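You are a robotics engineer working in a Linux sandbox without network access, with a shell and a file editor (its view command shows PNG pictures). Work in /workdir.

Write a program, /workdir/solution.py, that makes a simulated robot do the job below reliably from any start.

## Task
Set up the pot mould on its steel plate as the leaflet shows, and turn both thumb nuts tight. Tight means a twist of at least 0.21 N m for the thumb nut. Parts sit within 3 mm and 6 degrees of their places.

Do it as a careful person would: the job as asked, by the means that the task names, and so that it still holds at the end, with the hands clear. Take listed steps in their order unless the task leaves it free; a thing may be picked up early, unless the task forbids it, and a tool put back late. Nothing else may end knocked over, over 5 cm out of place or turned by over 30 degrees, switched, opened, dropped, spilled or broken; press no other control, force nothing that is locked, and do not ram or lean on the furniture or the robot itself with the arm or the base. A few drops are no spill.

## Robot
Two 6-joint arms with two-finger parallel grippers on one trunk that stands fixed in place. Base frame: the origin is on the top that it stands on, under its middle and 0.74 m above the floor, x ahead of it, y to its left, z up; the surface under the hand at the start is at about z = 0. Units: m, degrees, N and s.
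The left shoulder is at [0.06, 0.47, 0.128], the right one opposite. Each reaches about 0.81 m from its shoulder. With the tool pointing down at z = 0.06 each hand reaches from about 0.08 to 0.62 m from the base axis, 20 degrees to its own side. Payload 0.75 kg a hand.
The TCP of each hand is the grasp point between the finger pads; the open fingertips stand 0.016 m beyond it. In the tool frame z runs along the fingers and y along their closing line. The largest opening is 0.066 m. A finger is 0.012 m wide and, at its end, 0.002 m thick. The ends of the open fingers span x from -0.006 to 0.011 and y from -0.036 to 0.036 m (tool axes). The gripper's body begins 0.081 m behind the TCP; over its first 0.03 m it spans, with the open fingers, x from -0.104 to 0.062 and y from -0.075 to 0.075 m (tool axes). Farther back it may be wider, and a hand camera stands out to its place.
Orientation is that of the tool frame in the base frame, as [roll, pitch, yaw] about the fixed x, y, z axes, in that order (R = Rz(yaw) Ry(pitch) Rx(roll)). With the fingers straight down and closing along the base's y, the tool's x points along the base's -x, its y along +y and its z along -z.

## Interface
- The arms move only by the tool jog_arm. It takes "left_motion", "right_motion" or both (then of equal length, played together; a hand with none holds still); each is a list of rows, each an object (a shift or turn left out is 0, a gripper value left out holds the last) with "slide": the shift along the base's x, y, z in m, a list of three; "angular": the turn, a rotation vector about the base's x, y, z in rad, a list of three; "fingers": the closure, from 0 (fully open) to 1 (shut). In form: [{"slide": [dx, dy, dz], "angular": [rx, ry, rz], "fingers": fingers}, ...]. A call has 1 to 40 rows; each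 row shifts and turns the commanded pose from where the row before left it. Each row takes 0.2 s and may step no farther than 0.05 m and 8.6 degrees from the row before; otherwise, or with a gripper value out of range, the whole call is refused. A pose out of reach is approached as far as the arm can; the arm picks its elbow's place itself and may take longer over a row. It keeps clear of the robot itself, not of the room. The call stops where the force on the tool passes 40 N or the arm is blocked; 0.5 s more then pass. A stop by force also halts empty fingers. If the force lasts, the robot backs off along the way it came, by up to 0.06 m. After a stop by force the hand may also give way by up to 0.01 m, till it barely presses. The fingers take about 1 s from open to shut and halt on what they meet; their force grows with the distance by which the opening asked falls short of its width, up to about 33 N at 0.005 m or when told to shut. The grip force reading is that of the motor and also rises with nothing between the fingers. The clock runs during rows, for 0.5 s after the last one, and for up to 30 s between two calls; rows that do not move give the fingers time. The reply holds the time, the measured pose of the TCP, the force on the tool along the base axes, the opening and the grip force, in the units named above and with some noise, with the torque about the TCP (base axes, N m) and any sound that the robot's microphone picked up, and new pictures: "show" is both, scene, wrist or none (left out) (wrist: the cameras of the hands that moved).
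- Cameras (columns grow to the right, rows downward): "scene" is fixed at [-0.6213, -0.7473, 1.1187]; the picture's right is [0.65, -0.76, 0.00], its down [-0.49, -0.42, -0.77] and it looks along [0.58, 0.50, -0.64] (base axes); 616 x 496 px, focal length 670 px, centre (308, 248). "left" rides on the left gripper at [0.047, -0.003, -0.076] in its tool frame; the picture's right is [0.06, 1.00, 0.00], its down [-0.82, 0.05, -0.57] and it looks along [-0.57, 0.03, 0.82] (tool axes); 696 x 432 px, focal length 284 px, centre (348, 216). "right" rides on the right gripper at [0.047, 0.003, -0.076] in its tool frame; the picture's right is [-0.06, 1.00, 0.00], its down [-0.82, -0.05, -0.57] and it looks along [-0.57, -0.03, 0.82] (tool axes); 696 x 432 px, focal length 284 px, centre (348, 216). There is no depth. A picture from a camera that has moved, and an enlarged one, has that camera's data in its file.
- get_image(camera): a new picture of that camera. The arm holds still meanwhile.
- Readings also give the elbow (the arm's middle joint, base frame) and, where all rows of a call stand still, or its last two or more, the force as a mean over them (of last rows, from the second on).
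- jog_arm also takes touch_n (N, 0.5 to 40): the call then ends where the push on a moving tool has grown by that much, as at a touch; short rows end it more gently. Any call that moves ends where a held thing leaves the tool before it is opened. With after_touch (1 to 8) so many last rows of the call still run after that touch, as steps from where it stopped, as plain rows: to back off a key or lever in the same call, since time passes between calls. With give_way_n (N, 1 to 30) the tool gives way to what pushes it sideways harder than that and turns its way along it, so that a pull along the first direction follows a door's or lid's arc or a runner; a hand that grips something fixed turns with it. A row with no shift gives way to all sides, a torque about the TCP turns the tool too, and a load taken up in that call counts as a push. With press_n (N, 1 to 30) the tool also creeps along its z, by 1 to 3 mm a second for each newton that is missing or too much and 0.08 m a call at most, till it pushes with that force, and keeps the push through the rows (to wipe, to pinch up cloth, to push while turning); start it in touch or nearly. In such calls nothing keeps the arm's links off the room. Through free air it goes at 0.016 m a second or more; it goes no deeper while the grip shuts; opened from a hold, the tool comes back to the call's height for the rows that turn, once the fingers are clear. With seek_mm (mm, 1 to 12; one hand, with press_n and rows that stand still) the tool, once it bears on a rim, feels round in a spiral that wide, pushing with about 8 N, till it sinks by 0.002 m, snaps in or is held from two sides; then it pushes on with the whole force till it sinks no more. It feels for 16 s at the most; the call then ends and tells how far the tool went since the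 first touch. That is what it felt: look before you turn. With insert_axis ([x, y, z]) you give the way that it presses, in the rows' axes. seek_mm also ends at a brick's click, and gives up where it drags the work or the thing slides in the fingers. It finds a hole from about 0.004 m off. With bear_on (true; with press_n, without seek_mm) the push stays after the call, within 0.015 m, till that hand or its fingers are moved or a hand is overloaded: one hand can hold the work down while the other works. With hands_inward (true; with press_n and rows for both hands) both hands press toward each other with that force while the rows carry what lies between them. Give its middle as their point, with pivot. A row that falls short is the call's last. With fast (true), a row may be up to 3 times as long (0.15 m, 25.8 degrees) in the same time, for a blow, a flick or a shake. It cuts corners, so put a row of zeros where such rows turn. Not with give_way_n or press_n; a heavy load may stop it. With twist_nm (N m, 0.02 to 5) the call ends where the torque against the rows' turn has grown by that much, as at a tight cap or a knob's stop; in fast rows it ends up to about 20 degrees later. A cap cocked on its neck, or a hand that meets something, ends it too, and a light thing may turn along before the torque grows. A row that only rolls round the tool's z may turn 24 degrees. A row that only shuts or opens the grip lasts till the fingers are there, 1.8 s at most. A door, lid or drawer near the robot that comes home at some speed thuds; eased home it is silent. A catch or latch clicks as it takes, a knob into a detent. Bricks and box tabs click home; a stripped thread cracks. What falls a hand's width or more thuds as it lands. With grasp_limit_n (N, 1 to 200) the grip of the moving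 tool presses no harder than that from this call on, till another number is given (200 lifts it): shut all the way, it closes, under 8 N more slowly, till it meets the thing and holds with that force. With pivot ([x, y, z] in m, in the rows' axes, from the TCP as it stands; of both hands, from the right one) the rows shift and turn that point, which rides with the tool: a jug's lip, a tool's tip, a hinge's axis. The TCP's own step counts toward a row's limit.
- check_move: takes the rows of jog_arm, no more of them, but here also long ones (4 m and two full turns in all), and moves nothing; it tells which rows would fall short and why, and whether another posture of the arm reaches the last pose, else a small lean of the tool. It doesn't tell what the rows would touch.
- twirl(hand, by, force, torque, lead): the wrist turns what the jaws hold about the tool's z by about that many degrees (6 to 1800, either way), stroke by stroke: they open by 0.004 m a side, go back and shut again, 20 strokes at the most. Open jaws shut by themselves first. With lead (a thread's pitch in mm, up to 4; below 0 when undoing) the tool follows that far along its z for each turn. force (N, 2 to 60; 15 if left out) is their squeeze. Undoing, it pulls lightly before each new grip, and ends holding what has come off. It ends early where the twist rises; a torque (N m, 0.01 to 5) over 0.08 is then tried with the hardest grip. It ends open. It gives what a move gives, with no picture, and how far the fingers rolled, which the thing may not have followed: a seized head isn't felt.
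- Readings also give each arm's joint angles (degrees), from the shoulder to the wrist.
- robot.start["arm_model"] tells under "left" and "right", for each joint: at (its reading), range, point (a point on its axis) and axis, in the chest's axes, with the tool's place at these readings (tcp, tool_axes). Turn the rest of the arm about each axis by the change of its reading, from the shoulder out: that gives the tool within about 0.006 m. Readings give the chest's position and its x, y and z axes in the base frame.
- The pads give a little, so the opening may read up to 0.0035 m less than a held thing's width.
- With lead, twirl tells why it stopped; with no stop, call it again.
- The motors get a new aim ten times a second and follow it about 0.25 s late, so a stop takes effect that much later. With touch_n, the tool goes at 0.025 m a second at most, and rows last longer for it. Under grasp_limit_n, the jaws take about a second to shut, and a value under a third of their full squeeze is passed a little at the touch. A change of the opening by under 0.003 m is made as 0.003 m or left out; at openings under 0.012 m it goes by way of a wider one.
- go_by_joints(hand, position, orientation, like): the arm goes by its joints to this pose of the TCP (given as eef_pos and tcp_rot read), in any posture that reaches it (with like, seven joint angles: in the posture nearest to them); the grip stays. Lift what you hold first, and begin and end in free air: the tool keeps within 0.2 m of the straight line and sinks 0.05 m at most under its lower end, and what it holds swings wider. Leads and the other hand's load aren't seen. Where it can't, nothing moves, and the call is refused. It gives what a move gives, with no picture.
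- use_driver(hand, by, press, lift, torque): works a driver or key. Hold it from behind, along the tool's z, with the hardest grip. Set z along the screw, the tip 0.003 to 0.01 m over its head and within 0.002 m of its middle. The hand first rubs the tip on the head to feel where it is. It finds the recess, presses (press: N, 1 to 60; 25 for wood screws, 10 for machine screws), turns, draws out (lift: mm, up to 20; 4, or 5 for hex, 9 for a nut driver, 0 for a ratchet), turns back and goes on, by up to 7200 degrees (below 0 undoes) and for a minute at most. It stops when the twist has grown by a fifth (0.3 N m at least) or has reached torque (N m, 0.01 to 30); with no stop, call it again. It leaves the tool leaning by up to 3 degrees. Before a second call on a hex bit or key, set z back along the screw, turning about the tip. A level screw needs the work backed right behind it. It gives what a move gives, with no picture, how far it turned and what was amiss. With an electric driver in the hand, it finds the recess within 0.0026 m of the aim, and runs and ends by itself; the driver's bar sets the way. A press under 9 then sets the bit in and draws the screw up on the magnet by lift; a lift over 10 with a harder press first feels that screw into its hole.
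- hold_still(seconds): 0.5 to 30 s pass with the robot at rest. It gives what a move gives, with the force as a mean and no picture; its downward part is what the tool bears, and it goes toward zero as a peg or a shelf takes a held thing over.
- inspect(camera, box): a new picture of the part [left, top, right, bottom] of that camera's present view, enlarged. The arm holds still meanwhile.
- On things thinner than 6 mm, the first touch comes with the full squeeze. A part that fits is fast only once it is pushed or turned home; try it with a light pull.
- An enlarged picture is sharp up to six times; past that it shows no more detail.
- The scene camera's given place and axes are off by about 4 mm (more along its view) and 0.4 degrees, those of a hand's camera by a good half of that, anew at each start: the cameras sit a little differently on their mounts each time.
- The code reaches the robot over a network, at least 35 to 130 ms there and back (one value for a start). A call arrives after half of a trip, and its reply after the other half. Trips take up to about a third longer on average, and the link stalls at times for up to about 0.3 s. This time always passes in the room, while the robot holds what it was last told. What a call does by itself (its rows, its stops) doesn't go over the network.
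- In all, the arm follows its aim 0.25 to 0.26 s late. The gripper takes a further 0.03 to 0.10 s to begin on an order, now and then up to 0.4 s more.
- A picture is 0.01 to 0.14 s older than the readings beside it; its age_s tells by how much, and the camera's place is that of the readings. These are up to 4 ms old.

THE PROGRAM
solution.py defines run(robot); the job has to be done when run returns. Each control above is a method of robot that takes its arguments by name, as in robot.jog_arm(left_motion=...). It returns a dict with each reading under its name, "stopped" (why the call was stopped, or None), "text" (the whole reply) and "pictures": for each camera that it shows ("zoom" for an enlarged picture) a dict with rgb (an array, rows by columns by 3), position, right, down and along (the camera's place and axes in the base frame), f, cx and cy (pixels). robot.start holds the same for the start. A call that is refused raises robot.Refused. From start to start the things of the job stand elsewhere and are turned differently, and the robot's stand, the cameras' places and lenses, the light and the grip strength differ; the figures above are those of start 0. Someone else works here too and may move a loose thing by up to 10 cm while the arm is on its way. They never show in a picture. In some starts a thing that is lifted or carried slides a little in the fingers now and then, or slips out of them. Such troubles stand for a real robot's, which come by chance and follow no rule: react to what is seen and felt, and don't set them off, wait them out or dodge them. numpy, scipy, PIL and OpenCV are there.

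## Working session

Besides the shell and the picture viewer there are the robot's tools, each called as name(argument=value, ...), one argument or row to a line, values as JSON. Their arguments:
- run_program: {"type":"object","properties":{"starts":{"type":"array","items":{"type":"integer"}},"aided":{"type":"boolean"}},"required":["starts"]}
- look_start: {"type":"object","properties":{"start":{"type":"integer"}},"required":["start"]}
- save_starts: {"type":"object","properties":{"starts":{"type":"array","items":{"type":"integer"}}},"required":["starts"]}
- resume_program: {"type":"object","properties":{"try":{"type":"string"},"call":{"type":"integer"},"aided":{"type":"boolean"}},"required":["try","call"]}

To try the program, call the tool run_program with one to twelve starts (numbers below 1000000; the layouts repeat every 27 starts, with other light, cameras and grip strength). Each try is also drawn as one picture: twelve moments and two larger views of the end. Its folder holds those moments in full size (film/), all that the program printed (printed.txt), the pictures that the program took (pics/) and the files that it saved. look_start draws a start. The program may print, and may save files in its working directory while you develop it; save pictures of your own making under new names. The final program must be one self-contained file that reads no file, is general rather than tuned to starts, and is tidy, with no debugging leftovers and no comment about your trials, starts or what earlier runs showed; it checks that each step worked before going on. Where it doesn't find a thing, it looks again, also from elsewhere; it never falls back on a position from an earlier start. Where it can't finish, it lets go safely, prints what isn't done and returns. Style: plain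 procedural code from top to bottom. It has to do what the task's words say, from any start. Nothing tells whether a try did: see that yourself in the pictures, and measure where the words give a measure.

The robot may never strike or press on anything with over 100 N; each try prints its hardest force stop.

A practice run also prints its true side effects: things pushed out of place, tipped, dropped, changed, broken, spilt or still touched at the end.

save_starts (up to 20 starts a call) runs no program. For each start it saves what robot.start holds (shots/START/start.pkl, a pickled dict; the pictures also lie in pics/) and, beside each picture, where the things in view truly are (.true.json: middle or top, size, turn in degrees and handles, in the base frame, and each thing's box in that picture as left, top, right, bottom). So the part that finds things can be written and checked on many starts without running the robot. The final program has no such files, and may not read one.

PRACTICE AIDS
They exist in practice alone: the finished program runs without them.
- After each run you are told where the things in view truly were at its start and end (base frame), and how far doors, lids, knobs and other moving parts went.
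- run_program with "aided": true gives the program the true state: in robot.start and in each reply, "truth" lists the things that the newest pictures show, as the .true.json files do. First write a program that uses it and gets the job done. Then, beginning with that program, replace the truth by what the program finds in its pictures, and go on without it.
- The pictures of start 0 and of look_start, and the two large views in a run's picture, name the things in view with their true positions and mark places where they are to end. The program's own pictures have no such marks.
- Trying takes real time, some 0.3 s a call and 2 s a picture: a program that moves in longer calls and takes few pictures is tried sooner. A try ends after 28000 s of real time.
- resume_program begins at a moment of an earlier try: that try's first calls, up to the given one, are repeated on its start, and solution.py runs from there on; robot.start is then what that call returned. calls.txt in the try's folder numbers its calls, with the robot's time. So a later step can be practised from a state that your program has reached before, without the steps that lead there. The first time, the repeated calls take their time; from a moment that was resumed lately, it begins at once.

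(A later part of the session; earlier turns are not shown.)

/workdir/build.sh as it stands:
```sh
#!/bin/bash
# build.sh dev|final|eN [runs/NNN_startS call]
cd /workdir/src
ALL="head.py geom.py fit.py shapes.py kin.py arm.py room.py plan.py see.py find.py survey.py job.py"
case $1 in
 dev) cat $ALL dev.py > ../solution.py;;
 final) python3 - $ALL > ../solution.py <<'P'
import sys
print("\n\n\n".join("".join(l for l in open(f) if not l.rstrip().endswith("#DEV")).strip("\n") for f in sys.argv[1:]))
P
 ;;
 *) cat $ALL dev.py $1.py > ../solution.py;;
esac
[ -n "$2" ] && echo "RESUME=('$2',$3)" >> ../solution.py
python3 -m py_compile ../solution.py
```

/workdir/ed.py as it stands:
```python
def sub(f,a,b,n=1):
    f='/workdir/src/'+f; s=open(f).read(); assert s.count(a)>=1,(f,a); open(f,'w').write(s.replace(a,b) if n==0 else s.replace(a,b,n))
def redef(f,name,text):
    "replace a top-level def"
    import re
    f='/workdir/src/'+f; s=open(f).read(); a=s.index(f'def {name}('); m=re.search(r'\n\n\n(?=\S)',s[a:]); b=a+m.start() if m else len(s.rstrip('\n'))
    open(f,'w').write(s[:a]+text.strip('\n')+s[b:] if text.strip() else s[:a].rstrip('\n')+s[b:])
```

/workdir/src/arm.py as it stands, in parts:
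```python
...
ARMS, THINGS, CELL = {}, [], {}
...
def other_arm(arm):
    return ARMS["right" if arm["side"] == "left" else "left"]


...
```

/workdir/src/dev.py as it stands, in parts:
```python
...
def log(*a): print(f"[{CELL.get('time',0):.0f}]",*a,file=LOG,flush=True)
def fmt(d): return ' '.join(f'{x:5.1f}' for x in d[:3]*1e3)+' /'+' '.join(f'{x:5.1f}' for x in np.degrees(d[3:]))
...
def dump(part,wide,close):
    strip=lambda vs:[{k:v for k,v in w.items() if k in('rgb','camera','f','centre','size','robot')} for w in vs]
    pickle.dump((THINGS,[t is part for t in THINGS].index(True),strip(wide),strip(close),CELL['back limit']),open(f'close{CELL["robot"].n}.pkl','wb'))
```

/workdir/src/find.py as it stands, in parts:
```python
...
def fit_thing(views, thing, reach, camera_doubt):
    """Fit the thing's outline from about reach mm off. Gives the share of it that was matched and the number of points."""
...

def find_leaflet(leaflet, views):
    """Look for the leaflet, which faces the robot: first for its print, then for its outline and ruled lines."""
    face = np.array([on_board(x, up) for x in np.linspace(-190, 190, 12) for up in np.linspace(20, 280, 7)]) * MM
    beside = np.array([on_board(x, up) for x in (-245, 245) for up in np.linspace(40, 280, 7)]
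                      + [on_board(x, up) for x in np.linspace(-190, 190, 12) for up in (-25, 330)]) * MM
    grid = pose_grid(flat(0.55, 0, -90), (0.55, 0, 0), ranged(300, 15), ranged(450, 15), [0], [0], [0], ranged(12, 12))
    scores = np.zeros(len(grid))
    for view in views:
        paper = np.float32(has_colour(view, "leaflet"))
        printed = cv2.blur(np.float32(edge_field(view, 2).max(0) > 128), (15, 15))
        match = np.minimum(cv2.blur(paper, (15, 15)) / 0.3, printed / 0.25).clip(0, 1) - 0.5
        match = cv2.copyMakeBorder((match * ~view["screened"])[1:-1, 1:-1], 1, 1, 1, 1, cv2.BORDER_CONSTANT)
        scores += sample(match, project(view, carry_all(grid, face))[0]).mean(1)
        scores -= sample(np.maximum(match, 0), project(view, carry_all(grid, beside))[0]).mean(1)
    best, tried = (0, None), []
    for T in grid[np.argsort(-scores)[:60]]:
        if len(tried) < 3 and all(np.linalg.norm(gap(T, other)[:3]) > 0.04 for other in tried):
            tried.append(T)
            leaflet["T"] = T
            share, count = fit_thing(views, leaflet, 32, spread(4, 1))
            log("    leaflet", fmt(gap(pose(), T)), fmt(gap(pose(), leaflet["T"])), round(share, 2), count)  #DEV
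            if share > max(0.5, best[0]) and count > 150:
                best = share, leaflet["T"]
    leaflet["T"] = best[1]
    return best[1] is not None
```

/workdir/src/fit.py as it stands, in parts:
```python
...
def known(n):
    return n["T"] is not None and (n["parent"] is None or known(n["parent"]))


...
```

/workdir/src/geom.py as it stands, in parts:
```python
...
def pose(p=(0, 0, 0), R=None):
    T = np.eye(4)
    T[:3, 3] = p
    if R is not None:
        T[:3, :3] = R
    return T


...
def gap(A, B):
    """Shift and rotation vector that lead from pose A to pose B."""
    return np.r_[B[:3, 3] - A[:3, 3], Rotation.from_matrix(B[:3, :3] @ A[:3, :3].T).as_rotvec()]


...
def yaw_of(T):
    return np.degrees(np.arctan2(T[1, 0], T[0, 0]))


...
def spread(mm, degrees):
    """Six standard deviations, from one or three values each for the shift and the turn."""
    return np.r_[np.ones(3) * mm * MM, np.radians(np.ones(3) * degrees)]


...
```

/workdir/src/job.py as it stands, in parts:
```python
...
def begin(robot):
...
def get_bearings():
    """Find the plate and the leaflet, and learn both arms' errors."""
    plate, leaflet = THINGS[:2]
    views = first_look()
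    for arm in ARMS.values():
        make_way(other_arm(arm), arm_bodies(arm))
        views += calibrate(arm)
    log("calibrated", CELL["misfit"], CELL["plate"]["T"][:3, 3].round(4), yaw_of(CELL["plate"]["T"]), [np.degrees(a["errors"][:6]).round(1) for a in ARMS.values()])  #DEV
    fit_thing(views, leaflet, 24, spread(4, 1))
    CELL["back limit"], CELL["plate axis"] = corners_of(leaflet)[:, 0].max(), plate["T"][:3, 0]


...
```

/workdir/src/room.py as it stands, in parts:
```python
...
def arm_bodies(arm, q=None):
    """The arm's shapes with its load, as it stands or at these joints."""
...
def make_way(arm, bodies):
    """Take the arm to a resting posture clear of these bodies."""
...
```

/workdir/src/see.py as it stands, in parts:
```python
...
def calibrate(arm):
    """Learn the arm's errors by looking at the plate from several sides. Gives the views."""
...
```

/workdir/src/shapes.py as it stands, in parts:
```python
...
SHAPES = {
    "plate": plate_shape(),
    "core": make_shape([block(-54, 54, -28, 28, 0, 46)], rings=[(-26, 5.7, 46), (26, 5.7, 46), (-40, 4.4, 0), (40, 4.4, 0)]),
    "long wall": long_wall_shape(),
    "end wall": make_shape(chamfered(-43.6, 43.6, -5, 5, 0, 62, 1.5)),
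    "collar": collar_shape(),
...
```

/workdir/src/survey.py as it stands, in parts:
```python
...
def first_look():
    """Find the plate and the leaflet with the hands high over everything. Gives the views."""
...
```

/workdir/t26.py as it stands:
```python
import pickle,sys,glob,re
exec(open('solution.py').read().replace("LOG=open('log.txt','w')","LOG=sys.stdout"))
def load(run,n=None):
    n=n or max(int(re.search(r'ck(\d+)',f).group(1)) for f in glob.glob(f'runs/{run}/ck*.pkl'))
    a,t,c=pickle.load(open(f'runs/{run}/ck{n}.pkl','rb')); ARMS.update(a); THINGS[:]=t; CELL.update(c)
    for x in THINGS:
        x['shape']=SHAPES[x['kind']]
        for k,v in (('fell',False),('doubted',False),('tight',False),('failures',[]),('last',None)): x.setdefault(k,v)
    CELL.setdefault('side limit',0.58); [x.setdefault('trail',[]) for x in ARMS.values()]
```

```bash
cd /workdir && cat > src/e23.py <<'E'
def aliases(tag,views):
    leaflet=THINGS[1]; T0=leaflet['T']; out=[]
    tr=[t for t in CELL['robot'].start['truth'] if t['name']=='leaflet']
    for x in (0,-0.1,0.1):
        leaflet['T']=T0@pose((x,0,0)); t=time.process_time()
        s,c=fit_thing(views,leaflet,24,spread(4,1)); out.append(f"({leaflet['T'][0,3]*1e3:.0f},{leaflet['T'][1,3]*1e3:.0f}) {s:.2f} {c:.0f}")
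    leaflet['T']=T0
    log('ALIAS',tag,len(views),' | '.join(out),tr[0]['centre'] if tr else '',round(time.process_time()-t,1))
    strip=lambda vs:[{k:v for k,v in w.items() if k in('rgb','camera','f','centre','size','robot')} for w in vs]
    pickle.dump((THINGS,strip(views),CELL['back limit']),open(f'leaf{tag}.pkl','wb'))
def _run(robot):
    begin(robot)
    views=first_look(); aliases('A',views)
    for arm in ARMS.values():
        make_way(other_arm(arm), arm_bodies(arm))
        views += calibrate(arm)
    aliases('B',views)
E
./build.sh e23
```

```text
(no output)
```

run_program(
  starts=[205,178,151,161,202,139,175,43],
  aided=true,
)

```text
start 205: the program ran to its end; ended at 73 s after 29 calls; force stops 0; side effects: none; picture: runs/068_start205/film.png
truly, at the start (base frame, m): mould plate middle [0.182, -0.065, 0.051], turned -93.0 degrees; mould core middle [0.046, -0.282, 0.023], turned -90.0 degrees; long wall middle [-0.106, 0.24, 0.031], turned 110.0 degrees; end wall middle [0.084, 0.262, 0.031], turned -87.0 degrees; long wall middle [0.048, 0.192, 0.031], turned 94.0 degrees; end wall middle [0.229, 0.147, 0.031], turned -92.0 degrees; collar middle [0.296, -0.339, 0.006], turned 48.0 degrees; clamp bar middle [-0.128, -0.27, 0.007], turned 113.0 degrees; drain pin middle [0.002, 0.309, 0.03], turned 101.0 degrees; drain pin middle [0.168, 0.353, 0.03], turned 135.0 degrees; thumb nut middle [0.317, 0.051, 0.009], turned 136.0 degrees; thumb nut middle [0.325, -0.054, 0.009], turned 51.0 degrees; leaflet middle [0.365, 0.309, 0.133], turned -94.0 degrees; pin holder middle [0.218, 0.305, 0.011], turned -90.0 degrees
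truly, at the end (base frame, m): mould plate middle [0.182, -0.065, 0.051], turned -93.0 degrees; mould core middle [0.046, -0.282, 0.023], turned -90.0 degrees; long wall middle [-0.106, 0.24, 0.031], turned 110.0 degrees; end wall middle [0.084, 0.262, 0.031], turned -87.0 degrees; long wall middle [0.048, 0.192, 0.031], turned 94.0 degrees; end wall middle [0.229, 0.147, 0.031], turned -92.0 degrees; collar middle [0.296, -0.339, 0.006], turned 48.0 degrees; clamp bar middle [-0.128, -0.27, 0.007], turned 113.0 degrees; drain pin middle [0.002, 0.309, 0.03], turned 101.0 degrees; drain pin middle [0.168, 0.353, 0.03], turned 135.0 degrees; thumb nut middle [0.317, 0.051, 0.009], turned 136.0 degrees; thumb nut middle [0.325, -0.054, 0.009], turned 51.0 degrees; leaflet middle [0.365, 0.309, 0.133], turned -94.0 degrees; pin holder middle [0.218, 0.305, 0.011], turned -90.0 degrees

start 178: the program ran to its end; ended at 73 s after 29 calls; force stops 0; side effects: none; picture: runs/068_start178/film.png
truly, at the start (base frame, m): mould plate middle [0.182, -0.065, 0.051], turned -93.0 degrees; mould core middle [0.046, -0.282, 0.023], turned -90.0 degrees; long wall middle [-0.107, 0.24, 0.031], turned 110.0 degrees; end wall middle [0.084, 0.262, 0.031], turned -87.0 degrees; long wall middle [0.048, 0.192, 0.031], turned 94.0 degrees; end wall middle [0.229, 0.147, 0.031], turned -92.0 degrees; collar middle [0.296, -0.339, 0.006], turned 48.0 degrees; clamp bar middle [-0.128, -0.27, 0.007], turned 113.0 degrees; drain pin middle [0.002, 0.309, 0.03], turned 101.0 degrees; drain pin middle [0.168, 0.353, 0.03], turned 135.0 degrees; thumb nut middle [0.317, 0.051, 0.009], turned 136.0 degrees; thumb nut middle [0.325, -0.054, 0.009], turned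 51.0 degrees; leaflet middle [0.365, 0.309, 0.133], turned -94.0 degrees; pin holder middle [0.218, 0.305, 0.011], turned -90.0 degrees
truly, at the end (base frame, m): mould plate middle [0.182, -0.065, 0.051], turned -93.0 degrees; mould core middle [0.046, -0.282, 0.023], turned -90.0 degrees; long wall middle [-0.107, 0.24, 0.031], turned 110.0 degrees; end wall middle [0.084, 0.262, 0.031], turned -87.0 degrees; long wall middle [0.048, 0.192, 0.031], turned 94.0 degrees; end wall middle [0.229, 0.147, 0.031], turned -92.0 degrees; collar middle [0.296, -0.339, 0.006], turned 48.0 degrees; clamp bar middle [-0.128, -0.27, 0.007], turned 113.0 degrees; drain pin middle [0.002, 0.309, 0.03], turned 101.0 degrees; drain pin middle [0.168, 0.353, 0.03], turned 135.0 degrees; thumb nut middle [0.317, 0.051, 0.009], turned 136.0 degrees; thumb nut middle [0.325, -0.054, 0.009], turned 51.0 degrees; leaflet middle [0.365, 0.309, 0.133], turned -94.0 degrees; pin holder middle [0.218, 0.305, 0.011], turned -90.0 degrees

start 151: the program ran to its end; ended at 72 s after 29 calls; force stops 0; side effects: none; picture: runs/068_start151/film.png
truly, at the start (base frame, m): mould plate middle [0.182, -0.065, 0.051], turned -93.0 degrees; mould core middle [0.046, -0.282, 0.023], turned -90.0 degrees; long wall middle [-0.106, 0.24, 0.031], turned 110.0 degrees; end wall middle [0.084, 0.262, 0.031], turned -87.0 degrees; long wall middle [0.048, 0.192, 0.031], turned 94.0 degrees; end wall middle [0.229, 0.147, 0.031], turned -92.0 degrees; collar middle [0.296, -0.339, 0.006], turned 48.0 degrees; clamp bar middle [-0.128, -0.27, 0.007], turned 113.0 degrees; drain pin middle [0.002, 0.309, 0.03], turned 101.0 degrees; drain pin middle [0.168, 0.353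, 0.03], turned 135.0 degrees; thumb nut middle [0.317, 0.051, 0.009], turned 136.0 degrees; thumb nut middle [0.325, -0.054, 0.009], turned 51.0 degrees; leaflet middle [0.365, 0.309, 0.133], turned -94.0 degrees; pin holder middle [0.218, 0.305, 0.011], turned -90.0 degrees
truly, at the end (base frame, m): mould plate middle [0.182, -0.065, 0.051], turned -93.0 degrees; mould core middle [0.046, -0.282, 0.023], turned -90.0 degrees; long wall middle [-0.106, 0.24, 0.031], turned 110.0 degrees; end wall middle [0.084, 0.262, 0.031], turned -87.0 degrees; long wall middle [0.048, 0.192, 0.031], turned 94.0 degrees; end wall middle [0.229, 0.147, 0.031], turned -92.0 degrees; collar middle [0.296, -0.339, 0.006], turned 48.0 degrees; clamp bar middle [-0.128, -0.27, 0.007], turned 113.0 degrees; drain pin middle [0.002, 0.309, 0.03], turned 101.0 degrees; drain pin middle [0.168, 0.353, 0.03], turned 135.0 degrees; thumb nut middle [0.317, 0.051, 0.009], turned 136.0 degrees; thumb nut middle [0.325, -0.054, 0.009], turned 51.0 degrees; leaflet middle [0.365, 0.309, 0.133], turned -94.0 degrees; pin holder middle [0.218, 0.305, 0.011], turned -90.0 degrees

start 161: the program ran to its end; ended at 65 s after 29 calls; force stops 0; side effects: none; picture: runs/068_start161/film.png
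truly, at the start (base frame, m): mould plate middle [0.324, -0.057, 0.051], turned -90.0 degrees; mould core middle [0.175, -0.301, 0.023], turned 39.0 degrees; long wall middle [0.079, 0.185, 0.031], turned 89.0 degrees; end wall middle [0.446, 0.178, 0.031], turned -107.0 degrees; long wall middle [0.259, 0.169, 0.031], turned -101.0 degrees; end wall middle [0.372, 0.177, 0.031], turned -113.0 degrees; collar middle [0.446, -0.333, 0.006], turned 100.0 degrees; clamp bar middle [0.172, 0.004, 0.007], turned -85.0 degrees; drain pin middle [0.477, -0.026, 0.03], turned -76.0 degrees; drain pin middle [0.162, 0.314, 0.03], turned 51.0 degrees; thumb nut middle [0.524, -0.006, 0.009], turned -83.0 degrees; thumb nut middle [0.269, 0.309, 0.009], turned -3.0 degrees; pin holder middle [0.418, 0.305, 0.011], turned -90.0 degrees; leaflet middle [0.585, 0.314, 0.133], turned -90.0 degrees
truly, at the end (base frame, m): mould plate middle [0.324, -0.057, 0.051], turned -90.0 degrees; mould core middle [0.175, -0.301, 0.023], turned 39.0 degrees; long wall middle [0.079, 0.185, 0.031], turned 89.0 degrees; end wall middle [0.446, 0.178, 0.031], turned -107.0 degrees; long wall middle [0.259, 0.169, 0.031], turned -101.0 degrees; end wall middle [0.372, 0.177, 0.031], turned -113.0 degrees; collar middle [0.446, -0.333, 0.006], turned 100.0 degrees; clamp bar middle [0.172, 0.004, 0.007], turned -85.0 degrees; drain pin middle [0.477, -0.026, 0.03], turned -76.0 degrees; drain pin middle [0.162, 0.314, 0.03], turned 51.0 degrees; thumb nut middle [0.524, -0.006, 0.009], turned -83.0 degrees; thumb nut middle [0.269, 0.309, 0.009], turned -3.0 degrees; pin holder middle [0.418, 0.305, 0.011], turned -90.0 degrees; leaflet middle [0.585, 0.314, 0.133], turned -90.0 degrees

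start 202: the program ran to its end; ended at 66 s after 29 calls; force stops 0; side effects: none; picture: runs/068_start202/film.png
truly, at the start (base frame, m): mould plate middle [0.329, -0.051, 0.051], turned -92.0 degrees; mould core middle [0.012, -0.244, 0.023], turned -85.0 degrees; long wall middle [0.123, 0.24, 0.031], turned -45.0 degrees; end wall middle [0.303, 0.297, 0.031], turned -106.0 degrees; long wall middle [0.208, 0.227, 0.031], turned -91.0 degrees; end wall middle [0.269, 0.151, 0.031], turned -85.0 degrees; collar middle [0.321, -0.33, 0.006], turned 111.0 degrees; clamp bar middle [0.177, -0.053, 0.007], turned -99.0 degrees; drain pin middle [0.414, 0.181, 0.03], turned -48.0 degrees; thumb nut middle [0.38, 0.122, 0.009], turned 98.0 degrees; thumb nut middle [0.489, -0.068, 0.009], turned -110.0 degrees; pin holder middle [0.368, 0.305, 0.011], turned -90.0 degrees; leaflet middle [0.546, 0.307, 0.133], turned -90.0 degrees
truly, at the end (base frame, m): mould plate middle [0.329, -0.051, 0.051], turned -92.0 degrees; mould core middle [0.012, -0.244, 0.023], turned -85.0 degrees; long wall middle [0.123, 0.24, 0.031], turned -45.0 degrees; end wall middle [0.303, 0.297, 0.031], turned -106.0 degrees; long wall middle [0.208, 0.227, 0.031], turned -91.0 degrees; end wall middle [0.269, 0.151, 0.031], turned -85.0 degrees; collar middle [0.321, -0.33, 0.006], turned 111.0 degrees; clamp bar middle [0.177, -0.053, 0.007], turned -99.0 degrees; drain pin middle [0.274, 0.391, 0.03], turned -106.0 degrees; drain pin middle [0.414, 0.181, 0.03], turned -48.0 degrees; thumb nut middle [0.38, 0.122, 0.009], turned 98.0 degrees; thumb nut middle [0.489, -0.068, 0.009], turned -110.0 degrees; pin holder middle [0.368, 0.305, 0.011],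 turned -90.0 degrees; leaflet middle [0.546, 0.307, 0.133], turned -90.0 degrees

start 139: the program ran to its end; ended at 66 s after 29 calls; force stops 0; side effects: none; picture: runs/068_start139/film.png
truly, at the start (base frame, m): mould plate middle [0.288, 0.0, 0.051], turned -90.0 degrees; mould core middle [0.102, -0.18, 0.023], turned -29.0 degrees; long wall middle [0.104, 0.218, 0.031], turned -8.0 degrees; end wall middle [0.202, 0.352, 0.031], turned -89.0 degrees; long wall middle [0.316, 0.332, 0.031], turned 90.0 degrees; end wall middle [0.282, 0.229, 0.031], turned -90.0 degrees; collar middle [0.332, -0.293, 0.006], turned -20.0 degrees; clamp bar middle [0.127, 0.044, 0.007], turned 90.0 degrees; drain pin middle [0.521, 0.051, 0.03], turned -82.0 degrees; drain pin middle [0.366, 0.254, 0.03], turned 51.0 degrees; thumb nut middle [0.443, 0.053, 0.009], turned 76.0 degrees; thumb nut middle [0.395, 0.181, 0.009], turned -176.0 degrees; leaflet middle [0.547, 0.304, 0.133], turned -89.0 degrees; pin holder middle [0.368, 0.355, 0.011], turned -90.0 degrees
truly, at the end (base frame, m): mould plate middle [0.288, 0.0, 0.051], turned -90.0 degrees; mould core middle [0.102, -0.18, 0.023], turned -29.0 degrees; long wall middle [0.104, 0.218, 0.031], turned -8.0 degrees; end wall middle [0.202, 0.352, 0.031], turned -89.0 degrees; long wall middle [0.316, 0.332, 0.031], turned 90.0 degrees; end wall middle [0.282, 0.229, 0.031], turned -90.0 degrees; collar middle [0.332, -0.293, 0.006], turned -20.0 degrees; clamp bar middle [0.127, 0.044, 0.007], turned 90.0 degrees; drain pin middle [0.521, 0.051, 0.03], turned -82.0 degrees; drain pin middle [0.366, 0.254, 0.03], turned 51.0 degrees; thumb nut middle [0.443, 0.053, 0.009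], turned 76.0 degrees; thumb nut middle [0.395, 0.181, 0.009], turned -176.0 degrees; pin holder middle [0.368, 0.355, 0.011], turned -90.0 degrees; leaflet middle [0.547, 0.304, 0.133], turned -89.0 degrees

start 175: the program ran to its end; ended at 64 s after 29 calls; force stops 0; side effects: none; picture: runs/068_start175/film.png
truly, at the start (base frame, m): mould plate middle [0.329, -0.051, 0.051], turned -92.0 degrees; mould core middle [0.012, -0.244, 0.023], turned -85.0 degrees; long wall middle [0.123, 0.24, 0.031], turned -45.0 degrees; end wall middle [0.303, 0.297, 0.031], turned -106.0 degrees; long wall middle [0.208, 0.227, 0.031], turned -91.0 degrees; end wall middle [0.269, 0.151, 0.031], turned -85.0 degrees; collar middle [0.321, -0.33, 0.006], turned 111.0 degrees; clamp bar middle [0.177, -0.053, 0.007], turned -99.0 degrees; drain pin middle [0.274, 0.391, 0.03], turned -106.0 degrees; drain pin middle [0.414, 0.181, 0.03], turned -48.0 degrees; thumb nut middle [0.38, 0.122, 0.009], turned 98.0 degrees; thumb nut middle [0.489, -0.068, 0.009], turned -110.0 degrees; pin holder middle [0.368, 0.305, 0.011], turned -90.0 degrees; leaflet middle [0.546, 0.307, 0.133], turned -90.0 degrees
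truly, at the end (base frame, m): mould plate middle [0.329, -0.051, 0.051], turned -92.0 degrees; mould core middle [0.012, -0.244, 0.023], turned -85.0 degrees; long wall middle [0.123, 0.24, 0.031], turned -45.0 degrees; end wall middle [0.303, 0.297, 0.031], turned -106.0 degrees; long wall middle [0.208, 0.227, 0.031], turned -91.0 degrees; end wall middle [0.269, 0.151, 0.031], turned -85.0 degrees; collar middle [0.321, -0.33, 0.006], turned 111.0 degrees; clamp bar middle [0.177, -0.053, 0.007], turned -99.0 degrees; drain pin middle [0.274, 0.391, 0.03], turned -106.0 degrees; drain pin middle [0.414, 0.181, 0.03], turned -48.0 degrees; thumb nut middle [0.38, 0.122, 0.009], turned 98.0 degrees; thumb nut middle [0.489, -0.068, 0.009], turned -110.0 degrees; pin holder middle [0.368, 0.305, 0.011], turned -90.0 degrees; leaflet middle [0.546, 0.307, 0.133], turned -90.0 degrees

start 43: the program ran to its end; ended at 68 s after 29 calls; force stops 0; side effects: none; picture: runs/068_start43/film.png
truly, at the start (base frame, m): mould plate middle [0.182, -0.065, 0.051], turned -93.0 degrees; mould core middle [0.046, -0.282, 0.023], turned -90.0 degrees; long wall middle [-0.106, 0.24, 0.031], turned 110.0 degrees; end wall middle [0.084, 0.262, 0.031], turned -87.0 degrees; long wall middle [0.048, 0.192, 0.031], turned 94.0 degrees; end wall middle [0.229, 0.147, 0.031], turned -92.0 degrees; collar middle [0.296, -0.339, 0.006], turned 48.0 degrees; clamp bar middle [-0.128, -0.27, 0.007], turned 113.0 degrees; drain pin middle [0.002, 0.309, 0.03], turned 101.0 degrees; drain pin middle [0.168, 0.353, 0.03], turned 135.0 degrees; thumb nut middle [0.317, 0.051, 0.009], turned 136.0 degrees; thumb nut middle [0.325, -0.054, 0.009], turned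 51.0 degrees; leaflet middle [0.365, 0.309, 0.133], turned -94.0 degrees; pin holder middle [0.218, 0.305, 0.011], turned -90.0 degrees
truly, at the end (base frame, m): mould plate middle [0.182, -0.065, 0.051], turned -93.0 degrees; mould core middle [0.046, -0.282, 0.023], turned -90.0 degrees; long wall middle [-0.106, 0.24, 0.031], turned 110.0 degrees; end wall middle [0.084, 0.262, 0.031], turned -87.0 degrees; long wall middle [0.048, 0.192, 0.031], turned 94.0 degrees; end wall middle [0.229, 0.147, 0.031], turned -92.0 degrees; collar middle [0.296, -0.339, 0.006], turned 48.0 degrees; clamp bar middle [-0.128, -0.27, 0.007], turned 113.0 degrees; drain pin middle [0.002, 0.309, 0.03], turned 101.0 degrees; drain pin middle [0.168, 0.353, 0.03], turned 135.0 degrees; thumb nut middle [0.317, 0.051, 0.009], turned 136.0 degrees; thumb nut middle [0.325, -0.054, 0.009], turned 51.0 degrees; leaflet middle [0.365, 0.309, 0.133], turned -94.0 degrees; pin holder middle [0.218, 0.305, 0.011], turned -90.0 degrees
```

```bash
cd /workdir && grep "ALIAS\|  leaflet" runs/068*/log.txt | sed 's/runs.068_start//; s/.log.txt//' | cut -c1-170
```

```text
139:k2 [10]     leaflet 565.0 270.0   0.0 /  0.0   0.0 -90.0 567.4 288.6   0.0 / -0.0   0.0 -89.9 0.76 323.0
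139:[10]     leaflet 535.0 300.0   0.0 /  0.0   0.0 -78.0 565.2 297.6   0.0 / -0.0   0.0 -89.9 0.79 317.0
139:[10]     leaflet 520.0 255.0   0.0 /  0.0   0.0 -78.0 548.7 294.8  -0.0 / -0.0  -0.0 -87.0 0.5 302.0
139:[10] ALIAS A 3 (566,290) 0.76 322 | (563,403) 0.61 233 | (562,187) 0.52 350 [0.547, 0.304, 0.133] 0.1
139:k12 [66] ALIAS B 13 (563,292) 0.82 778 | (561,400) 0.65 529 | (555,190) 0.49 1054 [0.547, 0.304, 0.133] 1.1
151:k2 [11]     leaflet 355.0 300.0   0.0 /  0.0   0.0 -90.0 374.4 303.0   0.0 / -0.0   0.0 -94.5 0.78 352.0
151:[11]     leaflet 370.0 390.0   0.0 /  0.0   0.0 -90.0 373.7 398.9   0.0 / -0.0   0.0 -93.0 0.68 276.0
151:[11]     leaflet 385.0 450.0   0.0 / -0.0  -0.0 -102.0 374.8 398.4   0.0 / -0.0   0.0 -93.0 0.67 275.0
151:[11] ALIAS A 3 (374,303) 0.78 353 | (373,397) 0.67 278 | (367,204) 0.60 359 [0.365, 0.309, 0.133] 0.1
151:k12 [72] ALIAS B 13 (374,305) 0.78 634 | (374,405) 0.62 445 | (366,206) 0.40 896 [0.365, 0.309, 0.133] 0.5
161:k2 [12]     leaflet 595.0 255.0   0.0 /  0.0   0.0 -90.0 601.9 287.8   0.0 / -0.0  -0.0 -92.9 0.54 192.0
161:[12]     leaflet 595.0 300.0   0.0 /  0.0   0.0 -90.0 588.8 312.6   0.0 / -0.0   0.0 -88.9 0.58 189.0
161:[12]     leaflet 655.0 360.0   0.0 /  0.0   0.0 -78.0 635.0 349.6  -0.0 /  0.0   0.0 -85.5 0.38 194.0
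161:[12] ALIAS A 2 (602,313) 0.55 192 | (606,388) 0.48 172 | (584,205) 0.46 204 [0.585, 0.314, 0.133] 0.1
161:k12 [65] ALIAS B 12 (585,317) 0.71 511 | (583,413) 0.48 390 | (585,211) 0.42 729 [0.585, 0.314, 0.133] 0.6
175:k2 [12]     leaflet 580.0 270.0   0.0 / -0.0  -0.0 -102.0 552.6 297.0   0.0 / -0.0  -0.0 -92.0 0.67 172.0
175:[12]     leaflet 625.0 285.0   0.0 / -0.0  -0.0 -102.0 589.7 305.1  -0.0 /  0.0  -0.0 -102.4 0.4 179.0
175:[12]     leaflet 550.0 300.0   0.0 /  0.0   0.0 -90.0 541.0 301.1   0.0 / -0.0   0.0 -90.8 0.75 169.0
175:[12] ALIAS A 2 (543,301) 0.76 168 | (538,402) 0.57 128 | (537,195) 0.51 215 [0.546, 0.307, 0.133] 0.1
175:k12 [64] ALIAS B 12 (550,299) 0.80 522 | (552,406) 0.62 316 | (545,225) 0.42 729 [0.546, 0.307, 0.133] 0.6
178:k2 [12]     leaflet 370.0 300.0   0.0 /  0.0   0.0 -90.0 377.1 302.4   0.0 / -0.0   0.0 -93.4 0.76 323.0
178:[12]     leaflet 355.0 360.0   0.0 /  0.0   0.0 -90.0 367.6 328.0   0.0 / -0.0   0.0 -93.8 0.62 321.0
178:[12]     leaflet 340.0 270.0   0.0 /  0.0   0.0 -78.0 361.8 298.7  -0.0 /  0.0  -0.0 -89.1 0.42 320.0
178:[12] ALIAS A 3 (378,303) 0.76 323 | (379,398) 0.63 250 | (380,203) 0.49 344 [0.365, 0.309, 0.133] 0.1
178:k12 [73] ALIAS B 13 (372,308) 0.76 597 | (380,407) 0.58 423 | (366,198) 0.41 883 [0.365, 0.309, 0.133] 0.4
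202:k2 [12]     leaflet 535.0 300.0   0.0 /  0.0   0.0 -90.0 554.6 308.4   0.0 / -0.0   0.0 -91.2 0.62 353.0
202:[12]     leaflet 535.0 255.0   0.0 /  0.0   0.0 -90.0 541.8 289.9   0.0 / -0.0   0.0 -90.6 0.55 371.0
202:[12]     leaflet 580.0 285.0   0.0 / -0.0  -0.0 -102.0 554.0 309.3   0.0 / -0.0  -0.0 -94.1 0.55 346.0
202:[12] ALIAS A 3 (555,308) 0.64 355 | (557,403) 0.62 278 | (541,205) 0.48 389 [0.546, 0.307, 0.133] 0.1
202:k12 [66] ALIAS B 13 (551,300) 0.76 705 | (552,405) 0.58 484 | (543,227) 0.40 905 [0.546, 0.307, 0.133] 1.2
205:k2 [12]     leaflet 355.0 450.0   0.0 / -0.0  -0.0 -102.0 375.6 400.8   0.0 /  0.0   0.0 -91.8 0.55 241.0
205:[12]     leaflet 310.0 450.0   0.0 / -0.0  -0.0 -102.0 288.7 417.9  -0.0 /  0.0  -0.0 -94.1 0.4 234.0
205:[12]     leaflet 250.0 450.0   0.0 / -0.0  -0.0 -102.0 278.4 469.8  -0.0 /  0.0  -0.0 -106.6 0.37 180.0
205:[12] ALIAS A 3 (376,401) 0.60 243 | (406,504) 0.59 150 | (375,303) 0.73 315 [0.365, 0.309, 0.133] 0.1
205:k12 [73] ALIAS B 13 (376,407) 0.62 397 | (399,515) 0.52 263 | (370,307) 0.73 588 [0.365, 0.309, 0.133] 0.5
43:k2 [10]     leaflet 355.0 315.0   0.0 /  0.0   0.0 -90.0 375.8 301.9   0.0 / -0.0   0.0 -92.7 0.77 320.0
43:[10]     leaflet 355.0 375.0   0.0 /  0.0   0.0 -90.0 380.8 402.8   0.0 / -0.0   0.0 -93.4 0.62 242.0
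43:[10]     leaflet 310.0 405.0   0.0 /  0.0   0.0 -78.0 332.7 393.5   0.0 /  0.0   0.0 -78.5 0.32 258.0
43:[10] ALIAS A 3 (376,302) 0.77 320 | (387,408) 0.62 241 | (366,206) 0.55 326 [0.365, 0.309, 0.133] 0.1
43:k12 [68] ALIAS B 13 (371,308) 0.72 613 | (381,410) 0.59 408 | (366,201) 0.41 860 [0.365, 0.309, 0.133] 0.5
```

```bash
cd /workdir && python3 - <<'E'
from ed import *
sub('find.py','''def find_leaflet(leaflet, views):
''','''def fit_leaflet(leaflet, views, guesses):
    """Fit the leaflet from the best guess, or from one of its like columns further on. Tells whether it fits."""
    for reach in (32, 24):
        results = []
        for guess in guesses:
            leaflet["T"] = guess
            results.append((*fit_thing(views, leaflet, reach, spread(4, 1)), leaflet["T"]))
            log("    leaflet", fmt(gap(pose(), guess)), fmt(gap(pose(), leaflet["T"])), round(results[-1][0], 2), results[-1][1])  #DEV
        share, count, leaflet["T"] = max(results, key=lambda result: result[0] ** 4 * result[1])
        guesses = [leaflet["T"] @ pose((x, 0, 0)) for x in (0, -0.1, 0.1)]
    return share > 0.5 and count > 150


def find_leaflet(leaflet, views):
''')
sub('find.py','''    best, tried = (0, None), []
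    for T in grid[np.argsort(-scores)[:60]]:
        if len(tried) < 3 and all(np.linalg.norm(gap(T, other)[:3]) > 0.04 for other in tried):
            tried.append(T)
            leaflet["T"] = T
            share, count = fit_thing(views, leaflet, 32, spread(4, 1))
            log("    leaflet", fmt(gap(pose(), T)), fmt(gap(pose(), leaflet["T"])), round(share, 2), count)  #DEV
            if share > max(0.5, best[0]) and count > 150:
                best = share, leaflet["T"]
    leaflet["T"] = best[1]
    return best[1] is not None
''','''    guesses = []
    for T in grid[np.argsort(-scores)[:60]]:
        if len(guesses) < 3 and all(np.linalg.norm(gap(T, other)[:3]) > 0.04 for other in guesses):
            guesses.append(T)
    if not fit_leaflet(leaflet, views, guesses):
        leaflet["T"] = None
    return known(leaflet)
''')
sub('job.py','''    fit_thing(views, leaflet, 24, spread(4, 1))
''','''    fit_leaflet(leaflet, views, [leaflet["T"]])
''')
E
./build.sh dev; cat > t59.py <<'E'
from t26 import *
import io
load('067_start205',None)
tr={205:(365,309),178:(365,309),151:(365,309),43:(365,309),161:(585,314),202:(546,307),175:(546,307),139:(547,304)}
import t26
t26.LOG=io.StringIO()
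def views_of(vs):
    out=[]
    for v in vs:
        v=dict(v); v['tone']=cv2.GaussianBlur(np.log(np.float32(v['rgb'])+25),(0,0),0.7); out.append(v)
    return out
for s in tr:
    t,vs,bl=pickle.load(open(f'runs/068_start{s}/leafA.pkl','rb')); THINGS[:]=t; CELL['back limit']=0.9; CELL['plate']=t[0]
    for x in THINGS: x['shape']=SHAPES[x['kind']]
    for a in ARMS.values(): a['held']=None
    L=THINGS[1]; L['T']=None
    ok=find_leaflet(L,views_of(vs)); a=(L['T'][:2,3]*1e3-tr[s]).round() if ok else None
    T=L['T']
    t,vs,bl=pickle.load(open(f'runs/068_start{s}/leafB.pkl','rb')); THINGS[:]=t; CELL['plate']=t[0]
    for x in THINGS: x['shape']=SHAPES[x['kind']]
    L=THINGS[1]; vs=views_of(vs); r=[]
    for G in (T,L['T']):
        ok2=fit_leaflet(L,vs,[G]); r.append((ok2,(L['T'][:2,3]*1e3-tr[s]).round(),round(yaw_of(L['T']),1)))
    print(s,ok,a,r)
E
python3 t59.py
```

```text
Traceback (most recent call last):
  File "/workdir/t59.py", line 17, in <module>
    ok=find_leaflet(L,views_of(vs)); a=(L['T'][:2,3]*1e3-tr[s]).round() if ok else None
  File "<string>", line 1613, in find_leaflet
  File "<string>", line 331, in edge_field
KeyError: 'fields'
```

```bash
cd /workdir && grep -n "def make_view" -A7 solution.py; sed -i "s/out.append(v)$/v['fields']={}; out.append(v)/" t59.py; python3 t59.py
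```

```text
185:def make_view(picture, camera):
186-    rgb = np.asarray(picture["rgb"], np.uint8)
187-    return {"rgb": rgb, "tone": cv2.GaussianBlur(np.log(np.float32(rgb) + 25), (0, 0), 0.7), "camera": camera,
188-            "f": picture["f"], "centre": np.array([picture["cx"], picture["cy"]]) - 0.5,
189-            "size": np.array(rgb.shape[1::-1]), "robot": [], "fields": {}}
190-
191-
192-def project(view, points):
205 True [10. -6.] [(np.True_, array([ 5., -3.]), np.float64(-94.0)), (np.True_, array([ 6., -2.]), np.float64(-93.9))]
178 True [13. -6.] [(np.True_, array([ 6., -2.]), np.float64(-94.0)), (np.True_, array([ 6., -3.]), np.float64(-94.1))]
151 True [ 9. -6.] [(np.True_, array([ 8., -2.]), np.float64(-94.2)), (np.True_, array([ 7., -2.]), np.float64(-94.2))]
43 True [11. -7.] [(np.True_, array([ 4., -5.]), np.float64(-94.2)), (np.True_, array([ 7., -2.]), np.float64(-94.0))]
161 True [17. -1.] [(np.True_, array([-0.,  2.]), np.float64(-88.9)), (np.True_, array([-1.,  1.]), np.float64(-88.9))]
202 True [9. 1.] [(np.True_, array([ 6., -4.]), np.float64(-90.9)), (np.True_, array([ 6., -6.]), np.float64(-90.9))]
175 True [-3. -6.] [(np.True_, array([ 5., -7.]), np.float64(-90.8)), (np.True_, array([ 5., -7.]), np.float64(-90.7))]
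139 True [ 19. -14.] [(np.True_, array([ 14., -12.]), np.float64(-90.0)), (np.True_, array([ 15., -13.]), np.float64(-90.1))]
```

```bash
cd /workdir && ./build.sh final; python3 lint.py; grep -c "#DEV\|pickle\|truth" solution.py; cp solution.py sol_069.py; cp -r src src_bak11; md5sum solution.py
```

```text
unused top: ['run']
0
cf31b8746404c90ba1ce63bdd87c854d  solution.py
```

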